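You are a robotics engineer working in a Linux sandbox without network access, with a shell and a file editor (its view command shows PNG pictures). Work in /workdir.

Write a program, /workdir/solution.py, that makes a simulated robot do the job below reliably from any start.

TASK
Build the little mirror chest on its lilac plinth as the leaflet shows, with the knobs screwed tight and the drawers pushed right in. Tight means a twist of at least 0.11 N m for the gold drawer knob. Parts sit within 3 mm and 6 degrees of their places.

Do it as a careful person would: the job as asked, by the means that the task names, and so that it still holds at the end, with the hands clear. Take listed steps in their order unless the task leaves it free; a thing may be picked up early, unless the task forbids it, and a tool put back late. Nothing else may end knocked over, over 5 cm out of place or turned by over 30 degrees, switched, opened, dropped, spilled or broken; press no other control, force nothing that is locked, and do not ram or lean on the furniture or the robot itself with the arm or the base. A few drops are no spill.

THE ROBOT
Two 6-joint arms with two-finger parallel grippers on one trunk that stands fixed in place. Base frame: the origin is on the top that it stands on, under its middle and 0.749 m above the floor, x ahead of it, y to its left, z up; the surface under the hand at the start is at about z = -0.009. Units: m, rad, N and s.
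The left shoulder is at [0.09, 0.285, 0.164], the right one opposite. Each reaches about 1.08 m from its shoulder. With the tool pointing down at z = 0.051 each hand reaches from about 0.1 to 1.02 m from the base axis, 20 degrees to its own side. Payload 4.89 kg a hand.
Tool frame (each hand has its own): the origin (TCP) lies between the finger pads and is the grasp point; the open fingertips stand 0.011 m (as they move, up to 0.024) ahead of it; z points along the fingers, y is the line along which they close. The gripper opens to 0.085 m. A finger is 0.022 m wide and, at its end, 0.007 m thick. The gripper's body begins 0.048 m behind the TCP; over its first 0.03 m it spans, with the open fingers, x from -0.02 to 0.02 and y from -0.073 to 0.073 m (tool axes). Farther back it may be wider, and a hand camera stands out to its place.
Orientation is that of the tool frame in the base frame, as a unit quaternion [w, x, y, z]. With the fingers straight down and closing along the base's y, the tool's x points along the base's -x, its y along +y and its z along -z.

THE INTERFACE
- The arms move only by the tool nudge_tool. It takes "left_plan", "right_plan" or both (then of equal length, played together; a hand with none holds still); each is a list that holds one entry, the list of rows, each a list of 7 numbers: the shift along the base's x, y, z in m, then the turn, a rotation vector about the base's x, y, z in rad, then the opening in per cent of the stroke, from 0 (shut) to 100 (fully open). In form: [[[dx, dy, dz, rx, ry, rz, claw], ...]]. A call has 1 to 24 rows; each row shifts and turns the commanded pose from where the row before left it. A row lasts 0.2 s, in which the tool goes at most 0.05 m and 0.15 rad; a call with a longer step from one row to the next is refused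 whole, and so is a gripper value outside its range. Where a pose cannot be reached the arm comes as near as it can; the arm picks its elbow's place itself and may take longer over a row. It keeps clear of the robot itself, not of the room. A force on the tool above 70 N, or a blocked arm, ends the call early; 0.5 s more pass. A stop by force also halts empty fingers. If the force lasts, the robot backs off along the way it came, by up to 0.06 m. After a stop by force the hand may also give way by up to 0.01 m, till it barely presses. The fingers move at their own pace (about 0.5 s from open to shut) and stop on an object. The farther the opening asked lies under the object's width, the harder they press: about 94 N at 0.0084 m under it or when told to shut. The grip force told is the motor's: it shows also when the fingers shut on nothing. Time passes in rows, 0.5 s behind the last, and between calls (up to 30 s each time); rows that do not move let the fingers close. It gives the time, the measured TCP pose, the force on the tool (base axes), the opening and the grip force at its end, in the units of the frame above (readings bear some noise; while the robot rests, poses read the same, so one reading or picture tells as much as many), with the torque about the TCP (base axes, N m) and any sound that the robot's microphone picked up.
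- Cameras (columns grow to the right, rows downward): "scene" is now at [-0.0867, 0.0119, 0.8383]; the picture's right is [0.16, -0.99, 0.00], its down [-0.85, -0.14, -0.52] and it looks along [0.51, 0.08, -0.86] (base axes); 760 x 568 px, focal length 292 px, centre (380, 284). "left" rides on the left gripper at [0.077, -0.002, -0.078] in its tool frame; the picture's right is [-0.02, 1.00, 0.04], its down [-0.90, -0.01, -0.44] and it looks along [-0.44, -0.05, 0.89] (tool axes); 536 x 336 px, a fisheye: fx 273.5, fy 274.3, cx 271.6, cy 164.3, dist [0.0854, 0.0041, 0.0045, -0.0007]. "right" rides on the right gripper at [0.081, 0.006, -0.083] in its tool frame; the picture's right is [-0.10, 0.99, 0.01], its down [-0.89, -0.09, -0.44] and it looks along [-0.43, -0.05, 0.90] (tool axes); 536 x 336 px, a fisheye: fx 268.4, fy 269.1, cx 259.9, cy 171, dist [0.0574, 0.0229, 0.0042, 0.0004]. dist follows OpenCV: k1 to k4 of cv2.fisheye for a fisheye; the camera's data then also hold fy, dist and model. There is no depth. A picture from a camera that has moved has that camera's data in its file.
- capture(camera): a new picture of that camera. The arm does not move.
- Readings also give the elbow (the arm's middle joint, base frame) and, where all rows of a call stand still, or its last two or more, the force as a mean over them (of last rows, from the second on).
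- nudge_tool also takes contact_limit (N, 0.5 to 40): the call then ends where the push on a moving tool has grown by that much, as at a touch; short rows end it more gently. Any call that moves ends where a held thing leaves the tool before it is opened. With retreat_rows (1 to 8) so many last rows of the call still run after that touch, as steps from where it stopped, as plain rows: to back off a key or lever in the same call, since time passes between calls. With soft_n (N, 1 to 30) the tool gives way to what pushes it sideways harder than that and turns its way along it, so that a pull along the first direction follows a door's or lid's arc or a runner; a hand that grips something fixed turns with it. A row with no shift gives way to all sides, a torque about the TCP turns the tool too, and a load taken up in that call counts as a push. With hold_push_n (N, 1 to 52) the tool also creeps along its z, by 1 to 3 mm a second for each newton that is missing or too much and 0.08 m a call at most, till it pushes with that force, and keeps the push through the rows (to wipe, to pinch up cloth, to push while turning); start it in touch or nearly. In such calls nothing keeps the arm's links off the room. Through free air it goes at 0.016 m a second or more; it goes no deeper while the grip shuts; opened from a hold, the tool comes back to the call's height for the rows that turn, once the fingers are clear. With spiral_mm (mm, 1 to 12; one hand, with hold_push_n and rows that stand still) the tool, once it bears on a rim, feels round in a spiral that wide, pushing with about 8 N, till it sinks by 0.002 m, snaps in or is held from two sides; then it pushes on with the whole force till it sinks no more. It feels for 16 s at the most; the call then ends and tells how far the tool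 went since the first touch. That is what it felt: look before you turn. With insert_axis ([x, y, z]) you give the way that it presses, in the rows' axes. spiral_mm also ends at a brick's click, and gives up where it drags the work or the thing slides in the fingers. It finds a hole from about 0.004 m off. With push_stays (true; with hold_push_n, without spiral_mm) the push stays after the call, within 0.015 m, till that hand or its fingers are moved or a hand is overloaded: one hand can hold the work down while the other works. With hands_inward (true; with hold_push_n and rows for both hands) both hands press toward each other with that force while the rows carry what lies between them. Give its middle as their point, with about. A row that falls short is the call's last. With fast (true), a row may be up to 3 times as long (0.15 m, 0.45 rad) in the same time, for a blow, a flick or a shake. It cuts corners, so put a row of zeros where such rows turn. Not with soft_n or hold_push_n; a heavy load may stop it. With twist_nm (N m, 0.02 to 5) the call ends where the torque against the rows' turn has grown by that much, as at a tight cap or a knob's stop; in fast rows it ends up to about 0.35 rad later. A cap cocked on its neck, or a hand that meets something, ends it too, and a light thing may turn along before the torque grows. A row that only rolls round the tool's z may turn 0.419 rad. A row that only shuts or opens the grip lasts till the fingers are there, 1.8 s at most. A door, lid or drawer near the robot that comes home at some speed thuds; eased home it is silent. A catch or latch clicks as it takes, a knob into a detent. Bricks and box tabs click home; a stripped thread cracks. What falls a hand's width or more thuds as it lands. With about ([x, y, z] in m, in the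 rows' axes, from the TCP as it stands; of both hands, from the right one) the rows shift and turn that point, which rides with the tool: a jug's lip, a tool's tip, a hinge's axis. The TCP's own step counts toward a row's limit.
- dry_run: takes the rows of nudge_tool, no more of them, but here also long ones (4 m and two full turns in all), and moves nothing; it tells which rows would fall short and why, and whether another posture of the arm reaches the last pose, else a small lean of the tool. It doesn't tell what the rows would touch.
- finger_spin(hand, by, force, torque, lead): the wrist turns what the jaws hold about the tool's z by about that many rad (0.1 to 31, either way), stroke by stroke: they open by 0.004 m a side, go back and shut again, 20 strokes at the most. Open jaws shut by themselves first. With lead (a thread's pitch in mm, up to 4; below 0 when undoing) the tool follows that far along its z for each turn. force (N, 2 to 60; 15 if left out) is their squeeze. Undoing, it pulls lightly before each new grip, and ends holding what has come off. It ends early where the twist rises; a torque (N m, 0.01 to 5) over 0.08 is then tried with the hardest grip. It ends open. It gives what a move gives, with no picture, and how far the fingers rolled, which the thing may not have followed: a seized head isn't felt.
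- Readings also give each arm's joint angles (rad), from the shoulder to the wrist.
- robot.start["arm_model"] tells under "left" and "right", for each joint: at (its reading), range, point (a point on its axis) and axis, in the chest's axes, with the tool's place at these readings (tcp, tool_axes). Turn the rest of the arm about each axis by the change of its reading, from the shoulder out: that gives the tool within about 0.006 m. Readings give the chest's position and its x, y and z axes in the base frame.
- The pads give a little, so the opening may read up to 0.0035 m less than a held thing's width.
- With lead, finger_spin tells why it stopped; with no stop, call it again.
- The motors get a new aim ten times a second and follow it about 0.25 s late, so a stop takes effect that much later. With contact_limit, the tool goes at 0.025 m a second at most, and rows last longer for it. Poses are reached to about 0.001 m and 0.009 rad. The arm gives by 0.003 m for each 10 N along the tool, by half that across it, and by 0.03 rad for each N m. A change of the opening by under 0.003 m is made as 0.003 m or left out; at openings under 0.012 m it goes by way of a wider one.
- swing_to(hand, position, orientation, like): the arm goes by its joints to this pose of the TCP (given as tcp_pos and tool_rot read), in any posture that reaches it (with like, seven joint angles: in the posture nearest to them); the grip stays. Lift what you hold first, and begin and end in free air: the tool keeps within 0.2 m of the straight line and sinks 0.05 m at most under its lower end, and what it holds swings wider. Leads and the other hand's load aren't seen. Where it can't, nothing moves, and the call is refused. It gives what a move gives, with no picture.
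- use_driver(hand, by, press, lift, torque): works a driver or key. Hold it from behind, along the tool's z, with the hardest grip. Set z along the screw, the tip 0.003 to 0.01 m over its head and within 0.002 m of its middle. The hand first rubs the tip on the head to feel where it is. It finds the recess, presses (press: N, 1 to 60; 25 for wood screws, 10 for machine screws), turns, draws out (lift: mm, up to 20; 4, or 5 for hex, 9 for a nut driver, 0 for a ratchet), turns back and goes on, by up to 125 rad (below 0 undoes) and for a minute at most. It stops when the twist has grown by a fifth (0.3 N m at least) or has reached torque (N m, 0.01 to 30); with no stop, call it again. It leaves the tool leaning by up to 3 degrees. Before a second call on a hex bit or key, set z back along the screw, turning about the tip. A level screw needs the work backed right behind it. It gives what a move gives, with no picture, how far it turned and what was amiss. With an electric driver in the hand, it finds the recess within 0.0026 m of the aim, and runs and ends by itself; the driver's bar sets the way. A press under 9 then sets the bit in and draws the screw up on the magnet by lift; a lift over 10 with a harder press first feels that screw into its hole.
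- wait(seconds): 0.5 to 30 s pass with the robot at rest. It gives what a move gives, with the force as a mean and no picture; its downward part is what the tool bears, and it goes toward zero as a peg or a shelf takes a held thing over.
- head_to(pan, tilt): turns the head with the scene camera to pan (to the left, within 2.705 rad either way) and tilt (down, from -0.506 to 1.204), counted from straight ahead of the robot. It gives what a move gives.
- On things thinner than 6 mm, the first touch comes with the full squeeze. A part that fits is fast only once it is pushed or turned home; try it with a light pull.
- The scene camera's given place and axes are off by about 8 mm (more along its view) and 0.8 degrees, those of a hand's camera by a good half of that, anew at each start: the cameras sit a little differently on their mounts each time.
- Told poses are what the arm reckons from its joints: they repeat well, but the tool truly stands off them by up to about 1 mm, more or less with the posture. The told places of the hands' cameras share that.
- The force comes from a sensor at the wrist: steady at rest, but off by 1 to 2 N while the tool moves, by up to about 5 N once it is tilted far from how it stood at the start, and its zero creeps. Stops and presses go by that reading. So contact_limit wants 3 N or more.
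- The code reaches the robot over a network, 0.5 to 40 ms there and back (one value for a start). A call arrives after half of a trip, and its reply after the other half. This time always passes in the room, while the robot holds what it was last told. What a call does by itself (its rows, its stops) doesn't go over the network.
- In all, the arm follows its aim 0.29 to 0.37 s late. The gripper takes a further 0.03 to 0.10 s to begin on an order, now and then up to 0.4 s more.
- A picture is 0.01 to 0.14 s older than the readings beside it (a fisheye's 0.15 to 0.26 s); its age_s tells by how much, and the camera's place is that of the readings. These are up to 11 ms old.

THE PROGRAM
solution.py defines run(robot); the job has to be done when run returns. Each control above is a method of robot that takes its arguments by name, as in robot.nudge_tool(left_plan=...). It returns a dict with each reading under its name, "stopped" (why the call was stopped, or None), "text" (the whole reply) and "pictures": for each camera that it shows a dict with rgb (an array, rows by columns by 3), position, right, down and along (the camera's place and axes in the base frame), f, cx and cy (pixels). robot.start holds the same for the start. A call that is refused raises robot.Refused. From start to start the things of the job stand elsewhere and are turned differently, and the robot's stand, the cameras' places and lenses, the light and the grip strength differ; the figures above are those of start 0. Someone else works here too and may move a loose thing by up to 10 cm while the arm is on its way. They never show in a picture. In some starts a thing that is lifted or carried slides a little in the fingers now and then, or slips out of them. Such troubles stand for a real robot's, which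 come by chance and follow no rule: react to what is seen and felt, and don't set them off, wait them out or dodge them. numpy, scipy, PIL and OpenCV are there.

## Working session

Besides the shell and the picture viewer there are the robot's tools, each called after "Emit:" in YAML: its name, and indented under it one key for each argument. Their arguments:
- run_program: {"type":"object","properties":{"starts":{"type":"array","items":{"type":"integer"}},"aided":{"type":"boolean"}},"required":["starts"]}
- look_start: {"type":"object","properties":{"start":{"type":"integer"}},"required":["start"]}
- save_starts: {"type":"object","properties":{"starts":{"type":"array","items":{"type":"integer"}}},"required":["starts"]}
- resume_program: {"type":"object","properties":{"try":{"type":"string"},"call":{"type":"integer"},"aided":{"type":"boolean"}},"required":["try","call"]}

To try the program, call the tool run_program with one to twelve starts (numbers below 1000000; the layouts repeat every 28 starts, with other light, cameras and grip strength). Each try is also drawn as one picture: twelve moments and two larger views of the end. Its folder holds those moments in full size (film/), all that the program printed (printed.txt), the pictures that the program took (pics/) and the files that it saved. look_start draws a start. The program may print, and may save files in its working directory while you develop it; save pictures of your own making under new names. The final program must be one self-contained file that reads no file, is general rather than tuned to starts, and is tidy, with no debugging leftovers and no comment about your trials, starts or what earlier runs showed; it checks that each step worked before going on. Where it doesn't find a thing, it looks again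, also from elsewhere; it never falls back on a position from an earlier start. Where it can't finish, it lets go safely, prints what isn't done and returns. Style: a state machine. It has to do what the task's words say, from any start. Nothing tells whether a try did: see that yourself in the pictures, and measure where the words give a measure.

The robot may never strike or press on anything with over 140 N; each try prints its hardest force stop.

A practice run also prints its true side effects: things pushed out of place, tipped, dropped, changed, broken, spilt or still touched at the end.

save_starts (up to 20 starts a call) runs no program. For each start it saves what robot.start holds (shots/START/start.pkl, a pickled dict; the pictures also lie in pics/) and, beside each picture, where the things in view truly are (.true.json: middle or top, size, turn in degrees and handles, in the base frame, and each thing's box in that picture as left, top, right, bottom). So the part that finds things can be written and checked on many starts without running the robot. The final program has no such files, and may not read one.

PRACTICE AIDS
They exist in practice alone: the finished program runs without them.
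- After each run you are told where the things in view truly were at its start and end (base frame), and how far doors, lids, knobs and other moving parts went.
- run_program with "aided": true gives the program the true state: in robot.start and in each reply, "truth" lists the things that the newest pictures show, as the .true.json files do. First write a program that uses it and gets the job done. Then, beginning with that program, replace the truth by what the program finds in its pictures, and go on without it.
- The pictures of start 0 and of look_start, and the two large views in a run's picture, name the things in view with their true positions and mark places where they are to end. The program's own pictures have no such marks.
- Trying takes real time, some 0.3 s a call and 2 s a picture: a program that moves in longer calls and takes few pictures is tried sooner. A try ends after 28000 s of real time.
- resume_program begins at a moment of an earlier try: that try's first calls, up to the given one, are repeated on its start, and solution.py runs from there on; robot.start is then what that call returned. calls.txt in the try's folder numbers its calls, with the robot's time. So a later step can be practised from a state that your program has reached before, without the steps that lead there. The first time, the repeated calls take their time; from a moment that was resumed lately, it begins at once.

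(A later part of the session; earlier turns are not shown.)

```bash
cd /workdir; cat dev/base0.py dev/core0.py dev/exp0.py
```

```text
import numpy as np, pickle, time
from scipy.spatial.transform import Rotation as Rot
def q2R(q): return Rot.from_quat([q[1],q[2],q[3],q[0]]).as_matrix()
def R2q(R):
    q=Rot.from_matrix(R).as_quat(); return [float(q[3]),float(q[0]),float(q[1]),float(q[2])]
def rv(v): return Rot.from_rotvec(v).as_matrix()
def Rz(a): return rv([0,0,a])
DOWN=np.diag([-1.,1,-1])
class Bot:
    def __init__(s,robot):
        s.r=robot; s.last=robot.start; s.truth={}
        s.cmd={h:(np.array(s.last[h+'_tcp_pos']),q2R(s.last[h+'_tool_rot'])) for h in('left','right')}
        s.claw={h:100. for h in s.cmd}; s.cam={}
        for h in s.cmd:
            if h in s.last['pictures']:
                P=s.last['pictures'][h]; p,R=s.cmd[h]
                s.cam[h]=(R.T@(P['position']-p),R.T@np.c_[P['right'],P['down'],P['along']])
        s.shots=[]
    def go(s,h,p,R=None,claw=None,step=0.045,**kw):
        p0,R0=s.cmd[h]; R=R0 if R is None else R; p=np.array(p,float)
        if claw is not None: s.claw[h]=claw
        w=Rot.from_matrix(R@R0.T).as_rotvec()
        n=int(max(1,np.ceil(np.linalg.norm(p-p0)/step),np.ceil(np.linalg.norm(w)/0.14)))
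        row=[*map(float,(p-p0)/n),*map(float,w/n),float(s.claw[h])]
        while n>0:
            k=min(n,24); n-=k
            s.last=s.r.nudge_tool(**{h+'_plan':[[row]*k]},**kw)
            if s.last['stopped']: print('STOP',s.last['stopped']); break
        pm=np.array(s.last[h+'_tcp_pos']); Rm=q2R(s.last[h+'_tool_rot'])
        if s.last['stopped'] or np.linalg.norm(pm-p)>0.004:
            print('short',h,np.round(p,4),pm); s.cmd[h]=(pm,Rm)
        else: s.cmd[h]=(p,R)
        return s.last
    def look(s,h,tgt,dist,az,tilt,name,safe=0.25):
        R=Rz(az)@rv([0,-tilt,0])@DOWN
        c,C=s.cam[h]
        p=np.array(tgt)-dist*(R@C[:,2])-R@c
        p0=s.cmd[h][0]
        if safe:
            s.go(h,[p0[0],p0[1],max(safe,p0[2])]); s.go(h,[p[0],p[1],max(safe,p[2])],R)
        s.go(h,p,R)
        return s.shot(h,name)
    def shot(s,h,name):
        s.last=s.r.wait(seconds=1.0); o={**s.last,**s.r.capture(camera=h)}; s.shots.append((name,h,o)); return o
    def save(s): pickle.dump(s.shots,open('shots.pkl','wb'))
import itertools
import cv2
import numpy as np
from scipy.spatial.transform import Rotation

MM = 0.001
EX, EY, EZ = np.eye(3)

def unit(v):
    v = np.asarray(v, float)
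    return v / np.maximum(np.linalg.norm(v, axis=-1, keepdims=True), 1e-12)
def turn(vector): return Rotation.from_rotvec(vector).as_matrix()
def turn_vector(m): return Rotation.from_matrix(m[:3,:3]).as_rotvec()
def pose(position=(0,0,0), axes=np.eye(3)):
    T = np.eye(4); T[:3,:3] = axes; T[:3,3] = position; return T
def inv(T): return pose(-T[:3,:3].T @ T[:3,3], T[:3,:3].T)
def apply(T, X): return np.asarray(X) @ T[:3,:3].T + T[:3,3]

def box(col, x, y, z, round=False):
    r=[(-a/2,a/2) if np.isscalar(a) else a for a in (x,y,z)]
    return (col, np.array(r,float).T*MM, round)

class Shape:
    def __init__(self, solids, scale, step=3*MM):
        self.col=[s[0] for s in solids]
        self.bounds=np.array([s[1] for s in solids])*scale
        self.round=np.array([s[2] for s in solids])
        self.hollow=np.array([c=='hole' for c in self.col])
        pts,dirs,outs,own,frac=[],[],[],[],[]
        for b,(lo,hi) in enumerate(self.bounds):
            if self.col[b]=='pink': continue
            if self.round[b]:
                n=max(8,int(np.pi*(hi[0]-lo[0])/step)); a=np.arange(n)*2*np.pi/n
                rad=np.c_[np.cos(a),np.sin(a),0*a]
                for e in (0,1):
                    frac.append(rad/2+[.5,.5,e]); dirs.append(np.cross(EZ,rad)); outs.append(np.stack([rad,np.tile(EZ,(n,1))],1)); own+= [b]*n
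                continue
            for k in range(3):
                i,j=(k+1)%3,(k+2)%3
                n=max(1,int(round((hi[k]-lo[k])/step)))
                for e,f in itertools.product((0,1),repeat=2):
                    F=np.zeros((n,3)); F[:,k]=(np.arange(n)+.5)/n; F[:,i]=e; F[:,j]=f
                    frac.append(F); dirs.append(np.tile(np.eye(3)[k],(n,1))); outs.append(np.tile(np.eye(3)[[i,j]],(n,1,1))); own+=[b]*n
        frac,dirs,outs,own=np.vstack(frac),np.vstack(dirs),np.vstack(outs),np.array(own)
        pts=self.bounds[own,0]+frac*(self.bounds[own,1]-self.bounds[own,0])
        quad=np.einsum('qa,nai->nqi',np.array([[1,1],[1,-1],[-1,-1],[-1,1]]),outs)
        probe=(pts[:,None]+quad*0.05*MM).reshape(-1,3)
        ins=self.inside(probe)
        full=(ins[:,~self.hollow].any(1)&~ins[:,self.hollow].any(1)).reshape(-1,4)
        keep=full.sum(1)%2==1
        self.pts,self.dirs,self.own,self.frac=pts[keep],dirs[keep],own[keep],frac[keep]
        self.outs=unit((quad*~full[...,None]).sum(1)[keep]); self.convex=(full.sum(1)==1)[keep]
    def inside(self,X):
        c=self.bounds.mean(1); h=(self.bounds[:,1]-self.bounds[:,0])/2
        u=np.abs(X[:,None]-c)/h
        return (u.max(2)<1)&(~self.round|(np.hypot(u[...,0],u[...,1])<1))
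    def hit(self,eye,X):
        """fraction of the way from eye to X at which each solid is entered (inf if not)"""
        c=self.bounds.mean(1); h=(self.bounds[:,1]-self.bounds[:,0])/2
        o=(eye-c)/h; d=(X-eye)[:,None]/h; d=np.where(np.abs(d)<1e-9,1e-9,d)
        t0,t1=(-np.sign(d)-o)/d,(np.sign(d)-o)/d
        near,far=t0.max(2),t1.min(2)
        if self.round.any():
            a=(d[...,:2]**2).sum(2); b=(d[...,:2]*o[:,:2]).sum(2); q=b*b-a*((o[:,:2]**2).sum(1)-1)
            root=np.sign(q)*np.sqrt(np.abs(q))
            near=np.where(self.round,np.maximum(near,(-b-root)/a),near); far=np.where(self.round,np.minimum(far,(-b+root)/a),far)
        return np.where((near<far)&(far>0)&~self.hollow,near,np.inf)

class Thing:
    def __init__(s,solids,scale,T): s.solids=solids; s.scale=scale; s.shape=Shape(solids,scale); s.T=T
    def hides(s,eye,X):
        I=inv(s.T); return s.shape.hit(apply(I,eye),apply(I,X)).min(1)<1

def tip(w): return 0.011+np.sqrt(0.0575**2-(0.037-(0.0854-w)/2)**2)-0.044
def fingers(w,m=1.0):
    t=tip(w)/MM; w=w/MM/2
    return [box('black',22+2*m,sorted((s*(w-m/2),s*(w+9+m))),(t-38,t+m)) for s in(1,-1)]+[box('black',28+2*m,sorted((s*(w+1),s*(w+16+m))),(t-45,t-12)) for s in(1,-1)]+[box('black',42,sorted((s*min(w+2,10),s*(w+34))),(-70,t-36)) for s in(1,-1)]

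class View:
    def __init__(s,reply,hand,mounts):
        P=reply['pictures'][hand]; s.P=P; s.hand=hand; s.mounts=mounts
        s.rgb=P['rgb']; s.img=P['rgb'].astype(np.float32)
        U,_,V=np.linalg.svd(np.c_[P['right'],P['down'],P['along']])
        s.told=pose(P['position'],U@V); s.blind=[]
        if hand+'_tcp_pos' in reply:
            q=reply[hand+'_tool_rot']; s.tool=pose(reply[hand+'_tcp_pos'],Rotation.from_quat([*q[1:],q[0]]).as_matrix())
            s.blind=[Thing(fingers(reply[hand+'_grip_width']),1,s.tool)]
    @property
    def T(s): return s.told@s.mounts[s.hand]
    def project(s,X):
        P=s.P; x=apply(inv(s.T),X)
        r=np.hypot(x[...,0],x[...,1]); th=np.arctan2(r,x[...,2])
        if 'dist' in P:
            k=P['dist']; th=np.minimum(th,1.5); t2=th*th; d=th*(1+t2*(k[0]+t2*(k[1]+t2*(k[2]+t2*k[3]))))
        else: d=np.tan(np.minimum(th,1.5))
        return x[...,:2]*(d/np.maximum(r,1e-9))[...,None]*[P['f'],P.get('fy',P['f'])]+[P['cx']-.5,P['cy']-.5]
    def shows(s,X,things,m=3):
        u=s.project(X); h,w=s.rgb.shape[:2]
        ok=(u[:,0]>m)&(u[:,1]>m)&(u[:,0]<w-1-m)&(u[:,1]<h-1-m)
        for t in [*things,*s.blind]:
            if ok.any(): ok[ok]=~t.hides(s.T[:3,3],X[ok])
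        return ok
    def sample(s,img,u):
        sh=u.shape[:-1]; u=u.astype(np.float32).reshape(sh[0],-1,2)
        return cv2.remap(img,u,None,cv2.INTER_CUBIC,borderMode=cv2.BORDER_REPLICATE).reshape(*sh,-1)

def match(view,thing,others,reach):
    sh=thing.shape; X=apply(thing.T,sh.pts)
    idx=np.flatnonzero(view.shows(apply(thing.T,sh.pts+sh.outs*0.02*MM),[thing,*others])&sh.convex)
    if len(idx)==0: return None
    X=X[idx]; u=view.project(X)
    J=np.stack([(view.project(X+e*1e-5)-u)/1e-5 for e in np.eye(3)],2)
    t=unit(np.einsum('nij,nj->ni',J,sh.dirs[idx]@thing.T[:3,:3].T)); n=np.c_[-t[:,1],t[:,0]]
    g=np.einsum('ni,nij->nj',n,J)
    off=np.arange(-reach-1,reach+1.01,.5)
    prof=view.sample(view.img,u[:,None,None]+off[None,:,None,None]*n[:,None,None]+np.array([-1.5,-.5,.5,1.5])[None,None,:,None]*t[:,None,None]).mean(2)
    e=np.linalg.norm(prof[:,2:]-prof[:,:-2],axis=2); off=off[1:-1]
    mid=e[:,1:-1]; peak=(mid>=e[:,:-2])&(mid>e[:,2:])
    at=off[1:-1]+.25*(e[:,2:]-e[:,:-2])/np.maximum(2*mid-e[:,2:]-e[:,:-2],1e-6)
    at=np.where(peak,at,0)
    val=np.where(peak,mid/(mid+12)*np.exp(-.5*(at/(.6*reach))**2),0)
    k=val.argmax(1); r=np.arange(len(k))
    st=np.where(val[r,k]>0,mid[r,k],0)
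    return dict(idx=idx,X=X,u=u,n=n,g=g,d=at[r,k],w=st**2/(st**2+12**2),view=view,thing=thing)

def draw(view,things,k=2,ms=()):
    im=cv2.resize(view.rgb,None,fx=k,fy=k,interpolation=cv2.INTER_CUBIC)
    for t in things:
        X=apply(t.T,t.shape.pts); ok=view.shows(apply(t.T,t.shape.pts+t.shape.outs*0.02*MM),things)
        for u in view.project(X[ok]): cv2.circle(im,tuple(np.round(((u+.5)*k-.5)*8).astype(int)),6,(0,255,0),-1,cv2.LINE_AA,3)
    return im

def fit(things,views,dofs,others=(),reaches=(8,6,4,3,2,2),calib=False,scale=False,verbose=False):
    """dofs: list per thing of indices into (vx,vy,vz,wx,wy,wz) in the thing's own axes"""
    hands=sorted({v.hand for v in views}) if calib else []
    N=6*len(things)+6*len(hands)+1
    for reach in reaches:
        A,D,W,ms=[],[],[],[]
        for i,t in enumerate(things):
            for v in views:
                m=match(v,t,[o for o in [*things,*others] if o is not t],reach)
                if m is None: continue
                ms.append(m); a=np.zeros((len(m['d']),N))
                g=m['g']@t.T[:3,:3]; x=t.shape.pts[m['idx']]
                a[:,6*i:6*i+6]=np.c_[g,np.cross(x,g)]; a[:,-1]=(g*x).sum(1)
                if calib:
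                    g=m['g']@v.T[:3,:3]; x=apply(inv(v.T),m['X']); j=6*len(things)+6*hands.index(v.hand)
                    a[:,j:j+6]=-np.c_[g,np.cross(x,g)]
                A.append(a); D.append(m['d']); W.append(m['w'])
        A,D,W=np.vstack(A),np.hstack(D),np.hstack(W)
        sig=np.full(N,1e-9)
        for i,d in enumerate(dofs):
            for k in d: sig[6*i+k]=0.003 if k<3 else 0.05
        for j in range(len(hands)): sig[6*len(things)+6*j:][:6]=[.003]*3+[.01]*3
        if scale: sig[-1]=.02
        x=np.zeros(N)
        for c in (reach,reach/2,reach/3,reach/4,reach/5):
            w=W/(1+((D-A@x)/c)**2)**2
            x=sig*np.linalg.solve((A*sig).T@(A*sig*w[:,None])+np.eye(N),(A*sig).T@(w*D))
        for i,t in enumerate(things):
            t.T=t.T@pose(x[6*i:6*i+3],turn(x[6*i+3:6*i+6]))
            if scale: t.scale*=1+x[-1]; t.shape=Shape(t.solids,t.scale)
        for j,h in enumerate(hands):
            y=x[6*len(things)+6*j:][:6]; views[0].mounts[h]=views[0].mounts[h]@pose(y[:3],turn(y[3:]))
        r=D-A@x
        if verbose: print(reach,len(D),'support %.2f'%np.mean(W*(np.abs(r)<1)),'rms %.2f'%np.sqrt((w*r*r).sum()/w.sum()))
    return ms
def show(T): return np.round(T[:3,3]*1000,2).tolist(),np.round(Rotation.from_matrix(T[:3,:3]).as_euler('xyz',degrees=True),2).tolist()

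def PLINTH(): return [box('lilac',210,94,(3,16)),box('hole',196.5,(33.75,41.25),(5,16))]+[box('hole',(x-3.75,x+3.75),(-40.25,30.25),(5,16)) for x in(-94.5,-31.5,31.5,94.5)]
def LONG(): return [box('white',195.6,6.5,(0,57))]
def SHORT(): return [box('white',6.5,69.5,(0,57))]
def TOP(): return [box('lilac',210,94,(0,8)),box('lilac',144,(8,32),(8,26))]+[box('hole',(x-5.2,x+5.2),(14.8,25.2),(15,26)) for x in(-56,56)]
def RAIL(): return [box('lilac',140,18,(0,16)),box('pink',32,8,(16,41.6))]
def DRAWER(): return [box('wood',53,(-22,19),(0,66)),box('white',54,44,(66,72)),box('steel',5,5,(72,80),True)]
def POST(): return [box('white',16,16,(10,84)),box('hole',(2,8),6,(10,84)),box('wood',(-6,1),7,(84,91)),box('wood',10,10,(0,10))]
def PANE(): return [box('mirror',107,5,(0,71))]
def KNOB(): return [box('gold',20.2,20.2,(7,17.3),True),box('gold',13.5,13.5,(0,7),True)]

def profiles(view,thing,others,reach):
    sh=thing.shape; X=apply(thing.T,sh.pts)
    idx=np.flatnonzero(view.shows(apply(thing.T,sh.pts+sh.outs*0.02*MM),[thing,*others])&sh.convex)
    if len(idx)==0: return None
    X=X[idx]; u=view.project(X)
    J=np.stack([(view.project(X+e*1e-5)-u)/1e-5 for e in np.eye(3)],2)
    t=unit(np.einsum('nij,nj->ni',J,sh.dirs[idx]@thing.T[:3,:3].T)); n=np.c_[-t[:,1],t[:,0]]
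    g=np.einsum('ni,nij->nj',n,J)@thing.T[:3,:3]
    off=np.arange(-reach-1,reach+1.01,1)
    prof=view.sample(view.img,u[:,None,None]+off[None,:,None,None]*n[:,None,None]+np.array([-2.5,-1.5,-.5,.5,1.5,2.5])[None,None,:,None]*t[:,None,None]).mean(2)
    e=np.linalg.norm(prof[:,2:]-prof[:,:-2],axis=2)
    return np.c_[g,np.cross(sh.pts[idx],g)],e/(e+20)
def snap(thing,views,others=(),r=0.008,a=0.03,z=0.0,reach=24):
    P=[p for p in (profiles(v,thing,others,reach) for v in views) if p]
    A=np.vstack([p[0] for p in P]); E=np.vstack([p[1] for p in P])
    k=np.random.default_rng(0).permutation(len(A))[:300]; A,E=A[k],E[k]
    G=np.array(list(itertools.product(np.arange(-r,r+1e-9,.001),np.arange(-r,r+1e-9,.001),np.arange(-z,z+1e-9,.002),[0],[0],np.linspace(-a,a,5))))
    sc=E[np.arange(len(A)),np.clip(np.rint(G@A.T).astype(int)+reach,0,2*reach)].mean(1)
    x=G[sc.argmax()]; thing.T=thing.T@pose(x[:3],turn(x[3:]))
SC=194.6/210; Z0=-.0052
def eul(p,e): return pose(np.array(p)*MM,Rotation.from_euler('xyz',e,degrees=True).as_matrix())
MOUNTS={'left':eul([1.12,2.44,-1.93],[-0.54,-0.17,0.12]),'right':eul([-1.3,2.68,2.23],[-0.07,-0.95,-0.17])}
INTR={'left':[281.2406,282.1487,261.1886,160.9606,[0.0632,0.0141,0.0043,0.0]],'right':[260.9006,261.6208,258.6286,164.9175,[0.0722,0.0212,0.0052,-0.0001]]}
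def view(b,h,name):
    o=b.shot(h,name); o['pictures'][h].update(zip(('f','fy','cx','cy','dist'),INTR[h])); return View(o,h,MOUNTS)
def extra(o): return ' | '.join(l for l in o['text'].split('\n') if not l.startswith(('time','left_','right_','chest','head','left joints','right joints')))
def log(b,h,tag,o=None):
    o=o or b.last
    print(tag,'t',o['time'],'p',np.round(np.array(o[h+'_tcp_pos'])*1000,1),'F',o[h+'_wrist_force'],'M',o[h+'_moment'],'w',o[h+'_grip_width'],o[h+'_grip_force'],extra(o))
def step(b,h,d,w=(0,0,0),still=2,n=1,**kw):
    c=b.claw[h]; b.last=b.r.nudge_tool(**{h+'_plan':[[[*map(float,d),*map(float,w),c]]*n+[[0]*6+[c]]*still]},**kw)
    p,R=b.cmd[h]; b.cmd[h]=(p+np.array(d)*n,rv(np.array(w)*n)@R)
    if b.last['stopped'] or kw: b.cmd[h]=(np.array(b.last[h+'_tcp_pos']),q2R(b.last[h+'_tool_rot']))
    return b.last
def goT(b,h,T,dz=0,**kw): return b.go(h,T[:3,3]+[0,0,dz],T[:3,:3],**kw)
def tool(b,h): return pose(b.last[h+'_tcp_pos'],q2R(b.last[h+'_tool_rot']))
def at(x,y,z,yaw=0): return pose(np.array([x,y,z])*MM*SC,Rz(yaw))
def truth(b,*names):
    for t in b.r.capture(camera='scene')['truth']:
        if any(n in t['name'] for n in names): print('   T',{k:v for k,v in t.items() if k not in('size','box')})
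def rows(b,h,R,**kw):
    c=b.claw[h]; b.last=b.r.nudge_tool(**{h+'_plan':[[[*map(float,r),c] for r in R]]},**kw)
    p,M=b.cmd[h]
    for r in R: p=p+np.array(r[:3]); M=rv(r[3:6])@M
    b.cmd[h]=(p,M)
    if b.last['stopped']: b.cmd[h]=(np.array(b.last[h+'_tcp_pos']),q2R(b.last[h+'_tool_rot']))
Z6=[0]*6
def servo(b,h,T,n=3,ax=EZ,quiet=True):
    b.go(h,T[:3,3]+ax*.004,T[:3,:3]); rows(b,h,[[*-ax*.002,0,0,0]]*2+[Z6])
    for k in range(n):
        E=tool(b,h); d=T[:3,3]-E[:3,3]; w=turn_vector(T[:3,:3]@E[:3,:3].T)
        if not quiet: print('   servo',np.round(d*1000,2),np.round(w*1000,1))
        if np.linalg.norm(d)<.00025 and np.linalg.norm(w)<.003: break
        rows(b,h,[[*(d+ax*.002),*w],[*-ax*.002,0,0,0],Z6])
```

```bash
cd /workdir; cat dev/ba.py dev/mont.py; sed -n '/^def run/,$p' solution.py; cat runs/010_start2/printed.txt | cut -c1-260 | head -60
```

```text
import sys; sys.path.insert(0,'/workdir/dev')
from core0 import *; from mont import mont; import pickle
def ba(items,mounts,allviews,reaches,intr=(0,1,2,3,4),geom=True,calib=True,others=()):
    """items: (thing, views, dofs)"""
    hands=['left','right']
    offs=np.cumsum([0]+[7+6*len(t.solids) for t,_,_ in items]); N=offs[-1]+22
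    for reach in reaches:
        A,D,W=[],[],[]
        for i,(t,vs,dof) in enumerate(items):
            for v in vs:
                m=match(v,t,[o for o,_,_ in items if o is not t]+list(others),reach)
                if m is None: continue
                a=np.zeros((len(m['d']),N)); g=m['g']@t.T[:3,:3]; x=t.shape.pts[m['idx']]
                a[:,offs[i]:offs[i]+7]=np.c_[g,np.cross(x,g),(g*x).sum(1)]
                own=t.shape.own[m['idx']]; fr=t.shape.frac[m['idx']]; r=np.arange(len(own))
                for k in range(3):
                    a[r,offs[i]+7+6*own+k]=g[:,k]*(1-fr[:,k])*t.scale; a[r,offs[i]+10+6*own+k]=g[:,k]*fr[:,k]*t.scale
                g=m['g']@v.T[:3,:3]; x=apply(inv(v.T),m['X']); j=offs[-1]+11*hands.index(v.hand)
                du=m['u']-[v.P['cx']-.5,v.P['cy']-.5]; n=m['n']
                a[:,j:j+11]=np.c_[-g,-np.cross(x,g),(du*n).sum(1),du[:,1]*n[:,1],n,(du*n).sum(1)*(du**2).sum(1)/v.P['f']**2*.85]
                A.append(a); D.append(m['d']); W.append(m['w'])
        A,D,W=np.vstack(A),np.hstack(D),np.hstack(W)
        sig=np.full(N,1e-9)
        for i,(t,vs,dof) in enumerate(items):
            for k in dof: sig[offs[i]+k]=0.003 if k<3 else 0.05
            if geom:
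                for b,sol in enumerate(t.solids):
                    sig[offs[i]+7+6*b:][:6]=geom*np.array([1,1,1e-6 if sol[0]=='hole' else 1]*2)*.0002
        if calib:
          for j in range(2):
            sig[offs[-1]+11*j:][:6]=[.003]*3+[.01]*3
            for k in intr: sig[offs[-1]+11*j+6+k]=[.01,.01,3,3,.01][k]
        x=np.zeros(N)
        for c in (reach,reach/2,reach/3,reach/4):
            w=W/(1+((D-A@x)/c)**2)**2
            x=sig*np.linalg.solve((A*sig).T@(A*sig*w[:,None])+np.eye(N),(A*sig).T@(w*D))
        for i,(t,vs,dof) in enumerate(items):
            y=x[offs[i]:offs[i+1]]; t.T=t.T@pose(y[:3],turn(y[3:6])); t.scale*=1+y[6]
            sh=t.shape
            for b,sol in enumerate(t.solids): sol[1][:]+=y[7+6*b:13+6*b].reshape(2,3)
            sh.bounds=np.array([s[1] for s in t.solids])*t.scale
            for b in np.flatnonzero(sh.hollow):
                par=[k for k in range(b) if not sh.hollow[k]][-1]
                sh.bounds[par,1,2]=sh.bounds[b,1,2]; t.solids[par][1][1,2]=t.solids[b][1][1,2]
            sh.pts=sh.bounds[sh.own,0]+sh.frac*(sh.bounds[sh.own,1]-sh.bounds[sh.own,0])
        for j,h in enumerate(hands):
            y=x[offs[-1]+11*j:][:11]; mounts[h]=mounts[h]@pose(y[:3],turn(y[3:6]))
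            for v in allviews:
                if v.hand==h:
                    P=v.P; P['f']*=1+y[6]; P['fy']*=1+y[6]+y[7]; P['cx']+=y[8]; P['cy']+=y[9]; P['dist']=P['dist']+[y[10],0,0,0]
        r=D-A@x
    print(reach,len(D),'support %.2f'%np.mean(W*(np.abs(r)<1)),'rms %.3f'%np.sqrt((w*r*r).sum()/w.sum()),'med %.3f'%np.median(np.abs(r)))
def report(t):
    print(show(t.T),round(t.scale*210,2))
    for c,b,r in t.solids: print('   ',c,np.round(b.T*1000,2).tolist(),'size',np.round((b[1]-b[0])*1000,2),'mid',np.round(b.mean(0)*1000,2)[:2])
if __name__=='__main__':
    S=pickle.load(open('/workdir/runs/007_start2/shots.pkl','rb'))
    mounts,T,s=pickle.load(open('/workdir/my/cal2.pkl','rb'))
    V=[View(o,h,mounts) for n,h,o in S]
    vs=[v for v,(n,hh,o) in zip(V,S) if n=='cal']
    def intr():
        for v in(vs[0],vs[-1]): print([np.round(v.P[k],4).tolist() for k in('f','fy','cx','cy','dist')],show(mounts[v.hand]))
    intr()
    pl=Thing(PLINTH(),s,T)
    ba([(pl,vs,range(7))],mounts,V,(3,2,2,2),intr=(),geom=False); intr()
    ba([(pl,vs,range(7))],mounts,V,(2,2,2,2),intr=()); intr(); report(pl)
    ba([(pl,vs,range(7))],mounts,V,(2,2,2,2,2,2)); intr(); report(pl)
    for v in vs:
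        p=Thing(PLINTH(),pl.scale,pl.T.copy()); p.shape=pl.shape; m=fit([p],[v],[range(6)],reaches=(3,2,2))[0]; print(show(p.T),'%.2f'%np.median(np.abs(m['d'])))
    pickle.dump((V,mounts,pl),open('/workdir/my/cal2b.pkl','wb'))
import sys,pickle,numpy as np,cv2
def mont(ims,cols,out,scale=1.0,labels=None,rot=False):
    ims=[cv2.resize(i[::-1,::-1] if rot else i,None,fx=scale,fy=scale,interpolation=cv2.INTER_CUBIC) for i in ims]
    h=max(i.shape[0] for i in ims); w=max(i.shape[1] for i in ims); rows=-(-len(ims)//cols)
    M=np.zeros((rows*h,cols*w,3),np.uint8)
    for k,i in enumerate(ims):
        i=np.ascontiguousarray(i)
        if i.ndim==2: i=np.dstack([i]*3)
        cv2.putText(i,str(labels[k] if labels else k),(4,16),0,0.5,(255,255,0),1)
        M[k//cols*h:k//cols*h+i.shape[0],k%cols*w:k%cols*w+i.shape[1]]=i
    cv2.imwrite(out,M[:,:,::-1])
if __name__=='__main__':
    S=pickle.load(open(sys.argv[1]+'/shots.pkl','rb'))
    idx=eval(sys.argv[2]); cols=int(sys.argv[3]); sc=float(sys.argv[4])
    mont([S[i][2]['pictures'][S[i][1]]['rgb'] for i in idx],cols,'/workdir/my/v.png',sc,[f'{i} {S[i][0]}' for i in idx],True)
def run(robot):
    b=Bot(robot); h='right'
    b.go('left',[0.35,0.3,0.3])
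    b.go(h,[.3,0,.15]); rng=np.random.default_rng(0)
    for amp in(0,.0012,.002,.004,.01):
        E=[];W=[]
        for k in range(10):
            d=rng.normal(0,.0004,3); w=rng.normal(0,.003,3)
            rows(b,h,[[*(d+EZ*amp),*w],[0,0,-amp,0,0,0],Z6]); T=tool(b,h); E.append((T[:3,3]-b.cmd[h][0])*1000); W.append(turn_vector(T[:3,:3]@b.cmd[h][1].T)*1000)
        print(amp,np.round(np.mean(E,0),2),np.round(np.std(E,0),2),np.round(np.mean(W,0),1),np.round(np.std(W,0),1))
    for kp,D,off in(((.17283,.05105),(.32208-.0005,-.07967),0.0),((.253,-.135),(.31529+.0005,-.1521),.0015)):
        G=pose([*kp,Z0+.005+tip(.019)],Rz(2.4)@DOWN)
        goT(b,h,G,.15,claw=45); servo(b,h,G); b.claw[h]=0; step(b,h,(0,0,0)); goT(b,h,G,.15)
        G=pose([D[0]+off,D[1],G[2,3]+80*SC*MM+.002],G[:3,:3]); goT(b,h,G,.05); servo(b,h,G,quiet=False); view(b,h,'hover'); f0=b.last[h+'_wrist_force'][2]
        print('stud top at tcp z',G[2,3]-.002,'face at',G[2,3]-.002-8*SC*MM)
        for k in range(14):
            step(b,h,(0,0,-.0015))
            if b.last[h+'_wrist_force'][2]-f0>5: break
        log(b,h,' in'); tight=False
        for stroke in range(9):
            step(b,h,(0,0,-.00002),(0,0,-.2),n=20,twist_nm=.06,still=1); log(b,h,' turn %d q6 %.2f'%(stroke,b.last[h+'_joint angles'][6]))
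            if b.last['stopped']: break
            b.claw[h]=35; step(b,h,(0,0,0),still=0); step(b,h,(0,0,0),(0,0,.4),n=10,still=0); servo(b,h,pose([*G[:2,3],tool(b,h)[2,3]],G[:3,:3]),n=1); b.claw[h]=0; step(b,h,(0,0,0)); step(b,h,(0,0,-.002))
        if off==0:
            step(b,h,(0,0,-.004),n=3); L=[]
            for k in range(24):
                if b.last[h+'_joint angles'][6]>2.9: break
                step(b,h,(0,0,0),(0,0,-.05)); L.append((b.last[h+'_joint angles'][6],b.last[h+'_moment'][2],extra(b.last)))
            print(L); log(b,h,'end')
            step(b,h,(0,0,.004),n=3)
        b.claw[h]=45; step(b,h,(0,0,0)); step(b,h,(0,0,.04)); step(b,h,(0,0,0),(0,0,b.last[h+'_joint angles'][6]/10),n=10); view(b,h,'done')
    b.save()
0 [ 0.23  0.55 -0.  ] [0.24 0.33 0.33] [ 0.8  0.6 -0.7] [2.5 2.  2.7]
0.0012 [0.17 0.2  0.04] [0.25 0.44 0.42] [0.5 2.2 1.5] [2.8 3.  2.4]
0.002 [0.31 0.82 0.05] [0.34 0.36 0.26] [-3.4  2.6 -1.7] [2.2 2.5 1.9]
0.004 [-0.06  0.55 -0.1 ] [0.24 0.27 0.25] [-0.9  3.1 -0.1] [2.8 2.6 2.3]
0.01 [-0.11  0.5  -0.08] [0.32 0.22 0.25] [-0.8  2.   1.2] [2.6 2.7 2.5]
   servo [ 1.28 -0.27  1.41] [-3.   3.3 -0.6]
   servo [-0.92  0.53 -0.49] [-3.   3.3 -0.6]
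   servo [ 0.18 -0.57  0.11] [ 6.  -6.6 -0.6]
stud top at tcp z 0.0983076307146521 face at 0.09089429738131877
 in t 93.0 p [321.3 -80.1  95.6] F [-0.9, -0.8, 8.6] M [-0.07, 0.13, 0.03] w 0.0192 52.8 
 turn 0 q6 2.19 t 99.4 p [321.1 -80.3  95.1] F [-1.0, -0.1, 5.9] M [-0.06, -0.02, 0.03] w 0.0192 52.9 
 turn 1 q6 2.20 t 114.5 p [321.8 -79.9  92.5] F [-1.1, -1.0, 5.3] M [-0.01, 0.0, 0.02] w 0.0189 52.5 
 turn 2 q6 2.20 t 129.7 p [321.9 -79.2  89.9] F [-1.2, -0.5, 5.9] M [-0.01, 0.02, 0.04] w 0.0192 52.9 
 turn 3 q6 2.20 t 146.5 p [322.2 -79.5  87.6] F [0.6, 0.7, 4.7] M [-0.03, -0.01, 0.02] w 0.0192 52.1 
 turn 4 q6 2.20 t 161.2 p [321.7 -79.9  86.1] F [0.6, -1.1, 8.3] M [-0.02, 0.0, 0.07] w 0.0189 52.4 
 turn 5 q6 -1.75 t 172.3 p [322.2 -79.2  86.1] F [-0.2, 0.5, 0.8] M [-0.02, -0.03, 0.02] w 0.0183 52.8 stopped in row 2 (right hand): the torque grew by the amount asked; the commanded pose is now the measured one
[(-1.696, 0.13, ''), (-1.646, 0.14, ''), (-1.599, 0.15, ''), (-1.552, 0.17, ''), (-1.503, 0.14, ''), (-1.449, 0.17, ''), (-1.403, 0.18, ''), (-1.354, 0.16, ''), (-1.306, 0.2, ''), (-1.257, 0.22, ''), (-1.208, 0.2, ''), (-1.155, 0.21, ''), (-1.107, 0.2, ''), (-
end t 203.1 p [324.6 -78.1  86. ] F [-0.1, -0.5, 30.5] M [-0.24, 0.25, 0.25] w 0.0183 53.1 
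   servo [-0.31  0.4  -0.19] [0.  0.  1.2]
   servo [-0.21  0.2   0.01] [0.  0.  1.2]
   servo [-0.11 -0.8   0.11] [0.  0.  1.2]
stud top at tcp z 0.0983076307146521 face at 0.09089429738131877
 in t 237.6 p [ 317.5 -152.2   96.2] F [-1.2, -0.4, 5.7] M [-0.01, -0.01, 0.02] w 0.0192 52.4 
 turn 0 q6 2.03 t 243.2 p [ 317.3 -152.5   95.5] F [-0.6, -0.3, 5.3] M [-0.04, 0.06, 0.04] w 0.0192 52.6 
 turn 1 q6 2.04 t 259.6 p [ 317.4 -151.8   93.7] F [-1.0, 0.5, 5.4] M [-0.06, 0.01, 0.03] w 0.0189 52.8 
 turn 2 q6 2.04 t 275.5 p [ 317.9 -151.4   92.5] F [-1.1, 0.0, 5.3] M [-0.05, 0.08, 0.06] w 0.0192 52.7 
 turn 3 q6 2.03 t 292.7 p [ 318.3 -151.6   90.7] F [-1.0, -0.3, 5.7] M [-0.05, 0.06, 0.03] w 0.0189 53.0 
 turn 4 q6 2.04 t 309.2 p [ 317.6 -151.8   88.4] F [-1.6, -0.3, 5.6] M [-0.06, -0.05, 0.02] w 0.0189 53.3 
 turn 5 q6 2.04 t 326.4 p [ 317.9 -151.3   86.6] F [1.2, -0.1, 4.9] M [-0.02, 0.02, 0.02] w 0.0192 52.5 
 turn 6 q6 -1.92 t 337.4 p [ 317.8 -151.7   86.3] F [-0.2, 0.6, 0.5] M [-0.07, -0.02, 0.03] w 0.0189 53.2 stopped in row 2 (right hand): the torque grew by the amount asked; the commanded pose is now the measured one
```

View /workdir/start0/pics/000_scene.png

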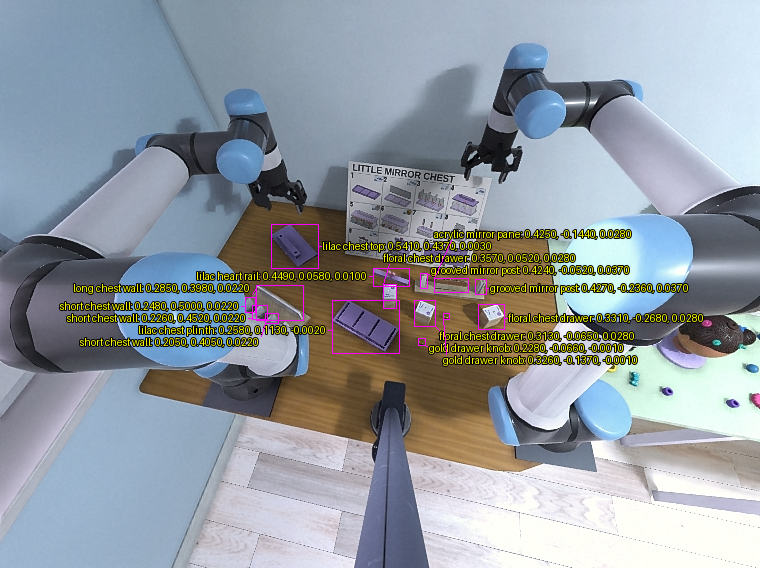

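```bash
cd /workdir; python3 -c "
import pickle,json,glob
import numpy as np
s=pickle.load(open('shots/2/start.pkl','rb'))
print(s.keys()); print(s['text']); print(json.dumps(s['arm_model'])[:3000])
print(glob.glob('shots/2/pics/*'))
for t in json.load(open(glob.glob('shots/2/pics/*scene.true.json')[0])): print(t)
"
```

```text
dict_keys(['stopped', 'text', 'time', 'left_tcp_pos', 'left_tool_rot', 'left_wrist_force', 'left_moment', 'left_grip_width', 'left_grip_force', 'left_joint angles', 'left_elbow', 'right_tcp_pos', 'right_tool_rot', 'right_wrist_force', 'right_moment', 'right_grip_width', 'right_grip_force', 'right_joint angles', 'right_elbow', 'chest position', 'chest axes', 'head pan, tilt', 'pictures', 'arm_model'])
time: 0.0
left_tcp_pos: [0.5489, 0.3556, 0.2841]
left_tool_rot: [-0.001, 0.001, 1.0, 0.0]
left_wrist_force: [0.0, 0.0, 0.0]
left_moment: [0.0, 0.0, 0.0]
left_grip_width: 0.0853
left_grip_force: 0.1
left_joint angles: [-0.145, -0.028, 0.0, 1.759, 1.73, 1.571, -0.145]
left_elbow: [0.0491, 0.411, 0.5891]
right_tcp_pos: [0.5576, -0.0613, 0.2971]
right_tool_rot: [0.0, 0.0, 1.0, 0.001]
right_wrist_force: [0.0, 0.0, 0.0]
right_moment: [0.0, 0.0, 0.0]
right_grip_width: 0.0853
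right_grip_force: 0.0
right_joint angles: [0.405, 0.258, 0.0, 1.405, 1.663, 1.569, 0.403]
right_elbow: [0.1569, -0.371, 0.575]
chest position: [-0.0, -0.0001, 0.1639]
chest axes: [[1.0, -0.0003, 0.0], [0.0003, 1.0, 0.0], [0.0, 0.0, 1.0]]
head pan, tilt: [0.072, 1.086]
{"left": {"at": [-0.14434, -0.02862, 0.0, 1.75999, 1.7298, 1.57167, -0.14556], "range": [[-2.96706, 2.96706], [-1.65806, 1.95477], [0.0, 0.0], [0.03491, 2.86234], [-1.15192, 4.76475], [-2.96706, 2.96706], [-3.05433, 3.05433]], "point": [[0.06, 0.42, 0.0], [0.0798, 0.2834, 0.0], [0.0798, 0.2834, 0.0], [0.0489, 0.4113, 0.4249], [0.4319, 0.467, 0.3622], [0.4501, 0.3413, 0.3622], [0.549, 0.3557, 0.2621]], "axis": [[0.0, 0.0, -1.0], [-0.1438, 0.9896, 0.0], [0.0, 0.0, 0.0], [-0.1438, 0.9896, 0.0], [0.1438, -0.9896, 0.0], [0.9896, 0.1438, -0.0014], [0.0015, -0.0007, 1.0]], "slides": [false, false, false, false, false, false, false], "tcp": [0.5487, 0.3558, 0.1201], "tool_axes": [[-1.0, 0.0014, 0.0015], [0.0014, 1.0, 0.0006], [-0.0015, 0.0007, -1.0]]}, "right": {"at": [0.40422, 0.25796, 0.0, 1.40464, 1.66278, 1.5694, 0.40387], "range": [[-2.96706, 2.96706], [-1.65806, 1.95477], [0.0, 0.0], [0.03491, 2.86234], [-1.15192, 4.76475], [-2.96706, 2.96706], [-3.05433, 3.05433]], "point": [[0.06, -0.42, 0.0], [0.0057, -0.2931, 0.0], [0.0057, -0.2931, 0.0], [0.157, -0.3709, 0.411], [0.5159, -0.2174, 0.375], [0.4659, -0.1006, 0.375], [0.5578, -0.0612, 0.275]], "axis": [[0.0, 0.0, 1.0], [-0.3932, 0.9194, 0.0], [0.0, 0.0, 0.0], [-0.3932, 0.9194, 0.0], [0.3932, -0.9194, 0.0], [-0.9194, -0.3932, -0.0001], [-0.0005, 0.0014, -1.0]], "slides": [false, false, false, false, false, false, false], "tcp": [0.5577, -0.061, 0.133], "tool_axes": [[-1.0, -0.0002, 0.0005], [-0.0002, 1.0, 0.0014], [-0.0005, 0.0014, -1.0]]}}
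['shots/2/pics/000_scene.png', 'shots/2/pics/000_left.json', 'shots/2/pics/000_left.png', 'shots/2/pics/000_scene.json', 'shots/2/pics/000_scene.true.json', 'shots/2/pics/000_right.true.json', 'shots/2/pics/000_right.png', 'shots/2/pics/000_left.true.json', 'shots/2/pics/000_right.json']
time_s
things
```

```bash
cd /workdir; python3 -c "
import pickle
for r in ['003_start2','004_start2','005_start23','007_start2','008_start2','009_start2']:
    try:
        S=pickle.load(open('runs/'+r+'/shots.pkl','rb')); print(r,[(i,s[0],s[1][0]) for i,s in enumerate(S)])
    except Exception as e: print(r,e)
" | sed "s/'//g; s/, /,/g"; python3 -c "
import json
for t in json.load(open('/workdir/shots/2/pics/000_scene.true.json'))['things']: print(t)"
```

```text
003_start2 [Errno 2] No such file or directory: runs/003_start2/shots.pkl
004_start2 [(0,a,r),(1,leaf,r),(2,leaf,r),(3,leaf,r),(4,leaf,r),(5,leaf,r),(6,leaf,r),(7,leaf,r),(8,leaf,r),(9,leaf,r),(10,leaf,r)]
005_start23 [(0,plinth,l),(1,plinth,l),(2,plinth,l),(3,plinth,l),(4,chest top,l),(5,chest top,l),(6,chest top,l),(7,chest top,l),(8,long,l),(9,long,l),(10,long,l),(11,long,l),(12,short,l),(13,short,l),(14,short,l),(15,short,l),(16,rail,l),(17,rail,l),(18,rail,l),(19,floral,r),(20,floral,r),(21,floral,r),(22,floral,r),(23,floral,r),(24,floral,r),(25,floral,r),(26,floral,r),(27,post,r),(28,post,r),(29,post,r),(30,post,r),(31,post,r),(32,post,r),(33,post,r),(34,post,r),(35,pane,r),(36,pane,r),(37,pane,r),(38,pane,r),(39,knob,r),(40,knob,r),(41,knob,r),(42,knob,r)]
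007_start2 [(0,cal,l),(1,cal,l),(2,cal,l),(3,cal,l),(4,cal,l),(5,cal,l),(6,cal,l),(7,cal,l),(8,cal,l),(9,cal,l),(10,cal,l),(11,cal,l),(12,cal,l),(13,chest top,l),(14,chest top,l),(15,chest top,l),(16,chest top,l),(17,long,l),(18,long,l),(19,long,l),(20,long,l),(21,short,l),(22,short,l),(23,short,l),(24,short,l),(25,rail,l),(26,rail,l),(27,rail,l),(28,rail,l),(29,cal,r),(30,cal,r),(31,cal,r),(32,cal,r),(33,cal,r),(34,cal,r),(35,cal,r),(36,cal,r),(37,cal,r),(38,cal,r),(39,cal,r),(40,cal,r),(41,cal,r),(42,floral,r),(43,floral,r),(44,floral,r),(45,floral,r),(46,post,r),(47,post,r),(48,post,r),(49,post,r),(50,post,r),(51,post,r),(52,post,r),(53,post,r),(54,pane,r),(55,pane,r),(56,pane,r),(57,pane,r),(58,knob,r),(59,knob,r),(60,knob,r),(61,knob,r),(62,claw,l),(63,claw,l),(64,claw,l),(65,claw,l),(66,claw,l),(67,claw,l)]
008_start2 [(0,hover,l),(1,in,l),(2,lifted,l),(3,after,l),(4,hover,l),(5,in,l),(6,after,l),(7,hover,l),(8,in,l),(9,after,l),(10,hover,l),(11,in,l),(12,after,l),(13,hover,l),(14,in,l),(15,after,l),(16,under,r),(17,under,r),(18,top hover,l)]
009_start2 [Errno 2] No such file or directory: runs/009_start2/shots.pkl
{'name': 'lilac chest plinth', 'centre': [0.326, 0.119, 0.002], 'size': [0.195, 0.087, 0.015], 'yaw': -90.0, 'tilt': 0, 'foot_top_z': [-0.005, 0.01], 'box': [305, 278, 387, 316]}
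{'name': 'short chest wall', 'centre': [0.299, 0.434, 0.026], 'size': [0.006, 0.065, 0.053], 'yaw': 95.0, 'tilt': 0, 'foot_top_z': [0.0, 0.053], 'box': [208, 277, 223, 309]}
{'name': 'short chest wall', 'centre': [0.304, 0.383, 0.026], 'size': [0.006, 0.065, 0.053], 'yaw': 95.0, 'tilt': 0, 'foot_top_z': [0.0, 0.053], 'box': [230, 276, 243, 309]}
{'name': 'short chest wall', 'centre': [0.309, 0.331, 0.026], 'size': [0.006, 0.065, 0.053], 'yaw': 95.0, 'tilt': 0, 'foot_top_z': [0.0, 0.053], 'box': [253, 276, 264, 309]}
{'name': 'short chest wall', 'centre': [0.314, 0.279, 0.026], 'size': [0.006, 0.065, 0.053], 'yaw': 95.0, 'tilt': 0, 'foot_top_z': [0.0, 0.053], 'box': [275, 276, 285, 308]}
{'name': 'long chest wall', 'centre': [0.382, 0.364, 0.026], 'size': [0.182, 0.006, 0.053], 'yaw': 95.0, 'tilt': 0, 'foot_top_z': [0.0, 0.053], 'box': [213, 259, 291, 272]}
{'name': 'lilac chest top', 'centre': [0.515, 0.45, 0.007], 'size': [0.195, 0.087, 0.024], 'yaw': 175.0, 'tilt': 0, 'foot_top_z': [-0.005, 0.019], 'box': [207, 199, 263, 260]}
{'name': 'floral chest drawer', 'centre': [0.322, -0.08, 0.032], 'size': [0.05, 0.041, 0.074], 'yaw': 87.0, 'tilt': 0, 'foot_top_z': [-0.005, 0.069], 'box': [417, 285, 442, 313]}
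{'name': 'floral chest drawer', 'centre': [0.316, -0.153, 0.032], 'size': [0.05, 0.041, 0.074], 'yaw': -71.0, 'tilt': 0, 'foot_top_z': [-0.005, 0.069], 'box': [445, 288, 475, 319]}
{'name': 'floral chest drawer', 'centre': [0.216, -0.277, 0.032], 'size': [0.05, 0.041, 0.074], 'yaw': -4.0, 'tilt': 0, 'foot_top_z': [-0.005, 0.069], 'box': [503, 331, 531, 364]}
{'name': 'grooved mirror post', 'centre': [0.45, -0.023, 0.042], 'size': [0.015, 0.015, 0.084], 'yaw': -113.0, 'tilt': 0, 'foot_top_z': [0.0, 0.084], 'box': [403, 239, 413, 260]}
{'name': 'grooved mirror post', 'centre': [0.397, -0.201, 0.042], 'size': [0.015, 0.015, 0.084], 'yaw': -12.0, 'tilt': 0, 'foot_top_z': [0.0, 0.084], 'box': [473, 263, 487, 283]}
{'name': 'acrylic mirror pane', 'centre': [0.423, -0.112, 0.033], 'size': [0.099, 0.005, 0.066], 'yaw': 74.0, 'tilt': 0, 'foot_top_z': [0.0, 0.066], 'box': [422, 250, 464, 276]}
{'name': 'lilac heart rail', 'centre': [0.451, 0.295, 0.014], 'size': [0.13, 0.017, 0.039], 'yaw': 92.0, 'tilt': 0, 'foot_top_z': [-0.005, 0.034], 'box': [261, 243, 312, 256]}
{'name': 'gold drawer knob', 'centre': [0.173, 0.051, 0.003], 'size': [0.019, 0.019, 0.017], 'yaw': 168.0, 'tilt': 0, 'foot_top_z': [-0.005, 0.012], 'box': [365, 354, 373, 363]}
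{'name': 'gold drawer knob', 'centre': [0.253, -0.135, 0.003], 'size': [0.019, 0.019, 0.017], 'yaw': -154.0, 'tilt': 0, 'foot_top_z': [-0.005, 0.012], 'box': [446, 327, 455, 336]}
```

```bash
cd /workdir; python3 dev/mont.py runs/004_start2 "range(1,10)" 3 1.2
```

```text
(no output)
```

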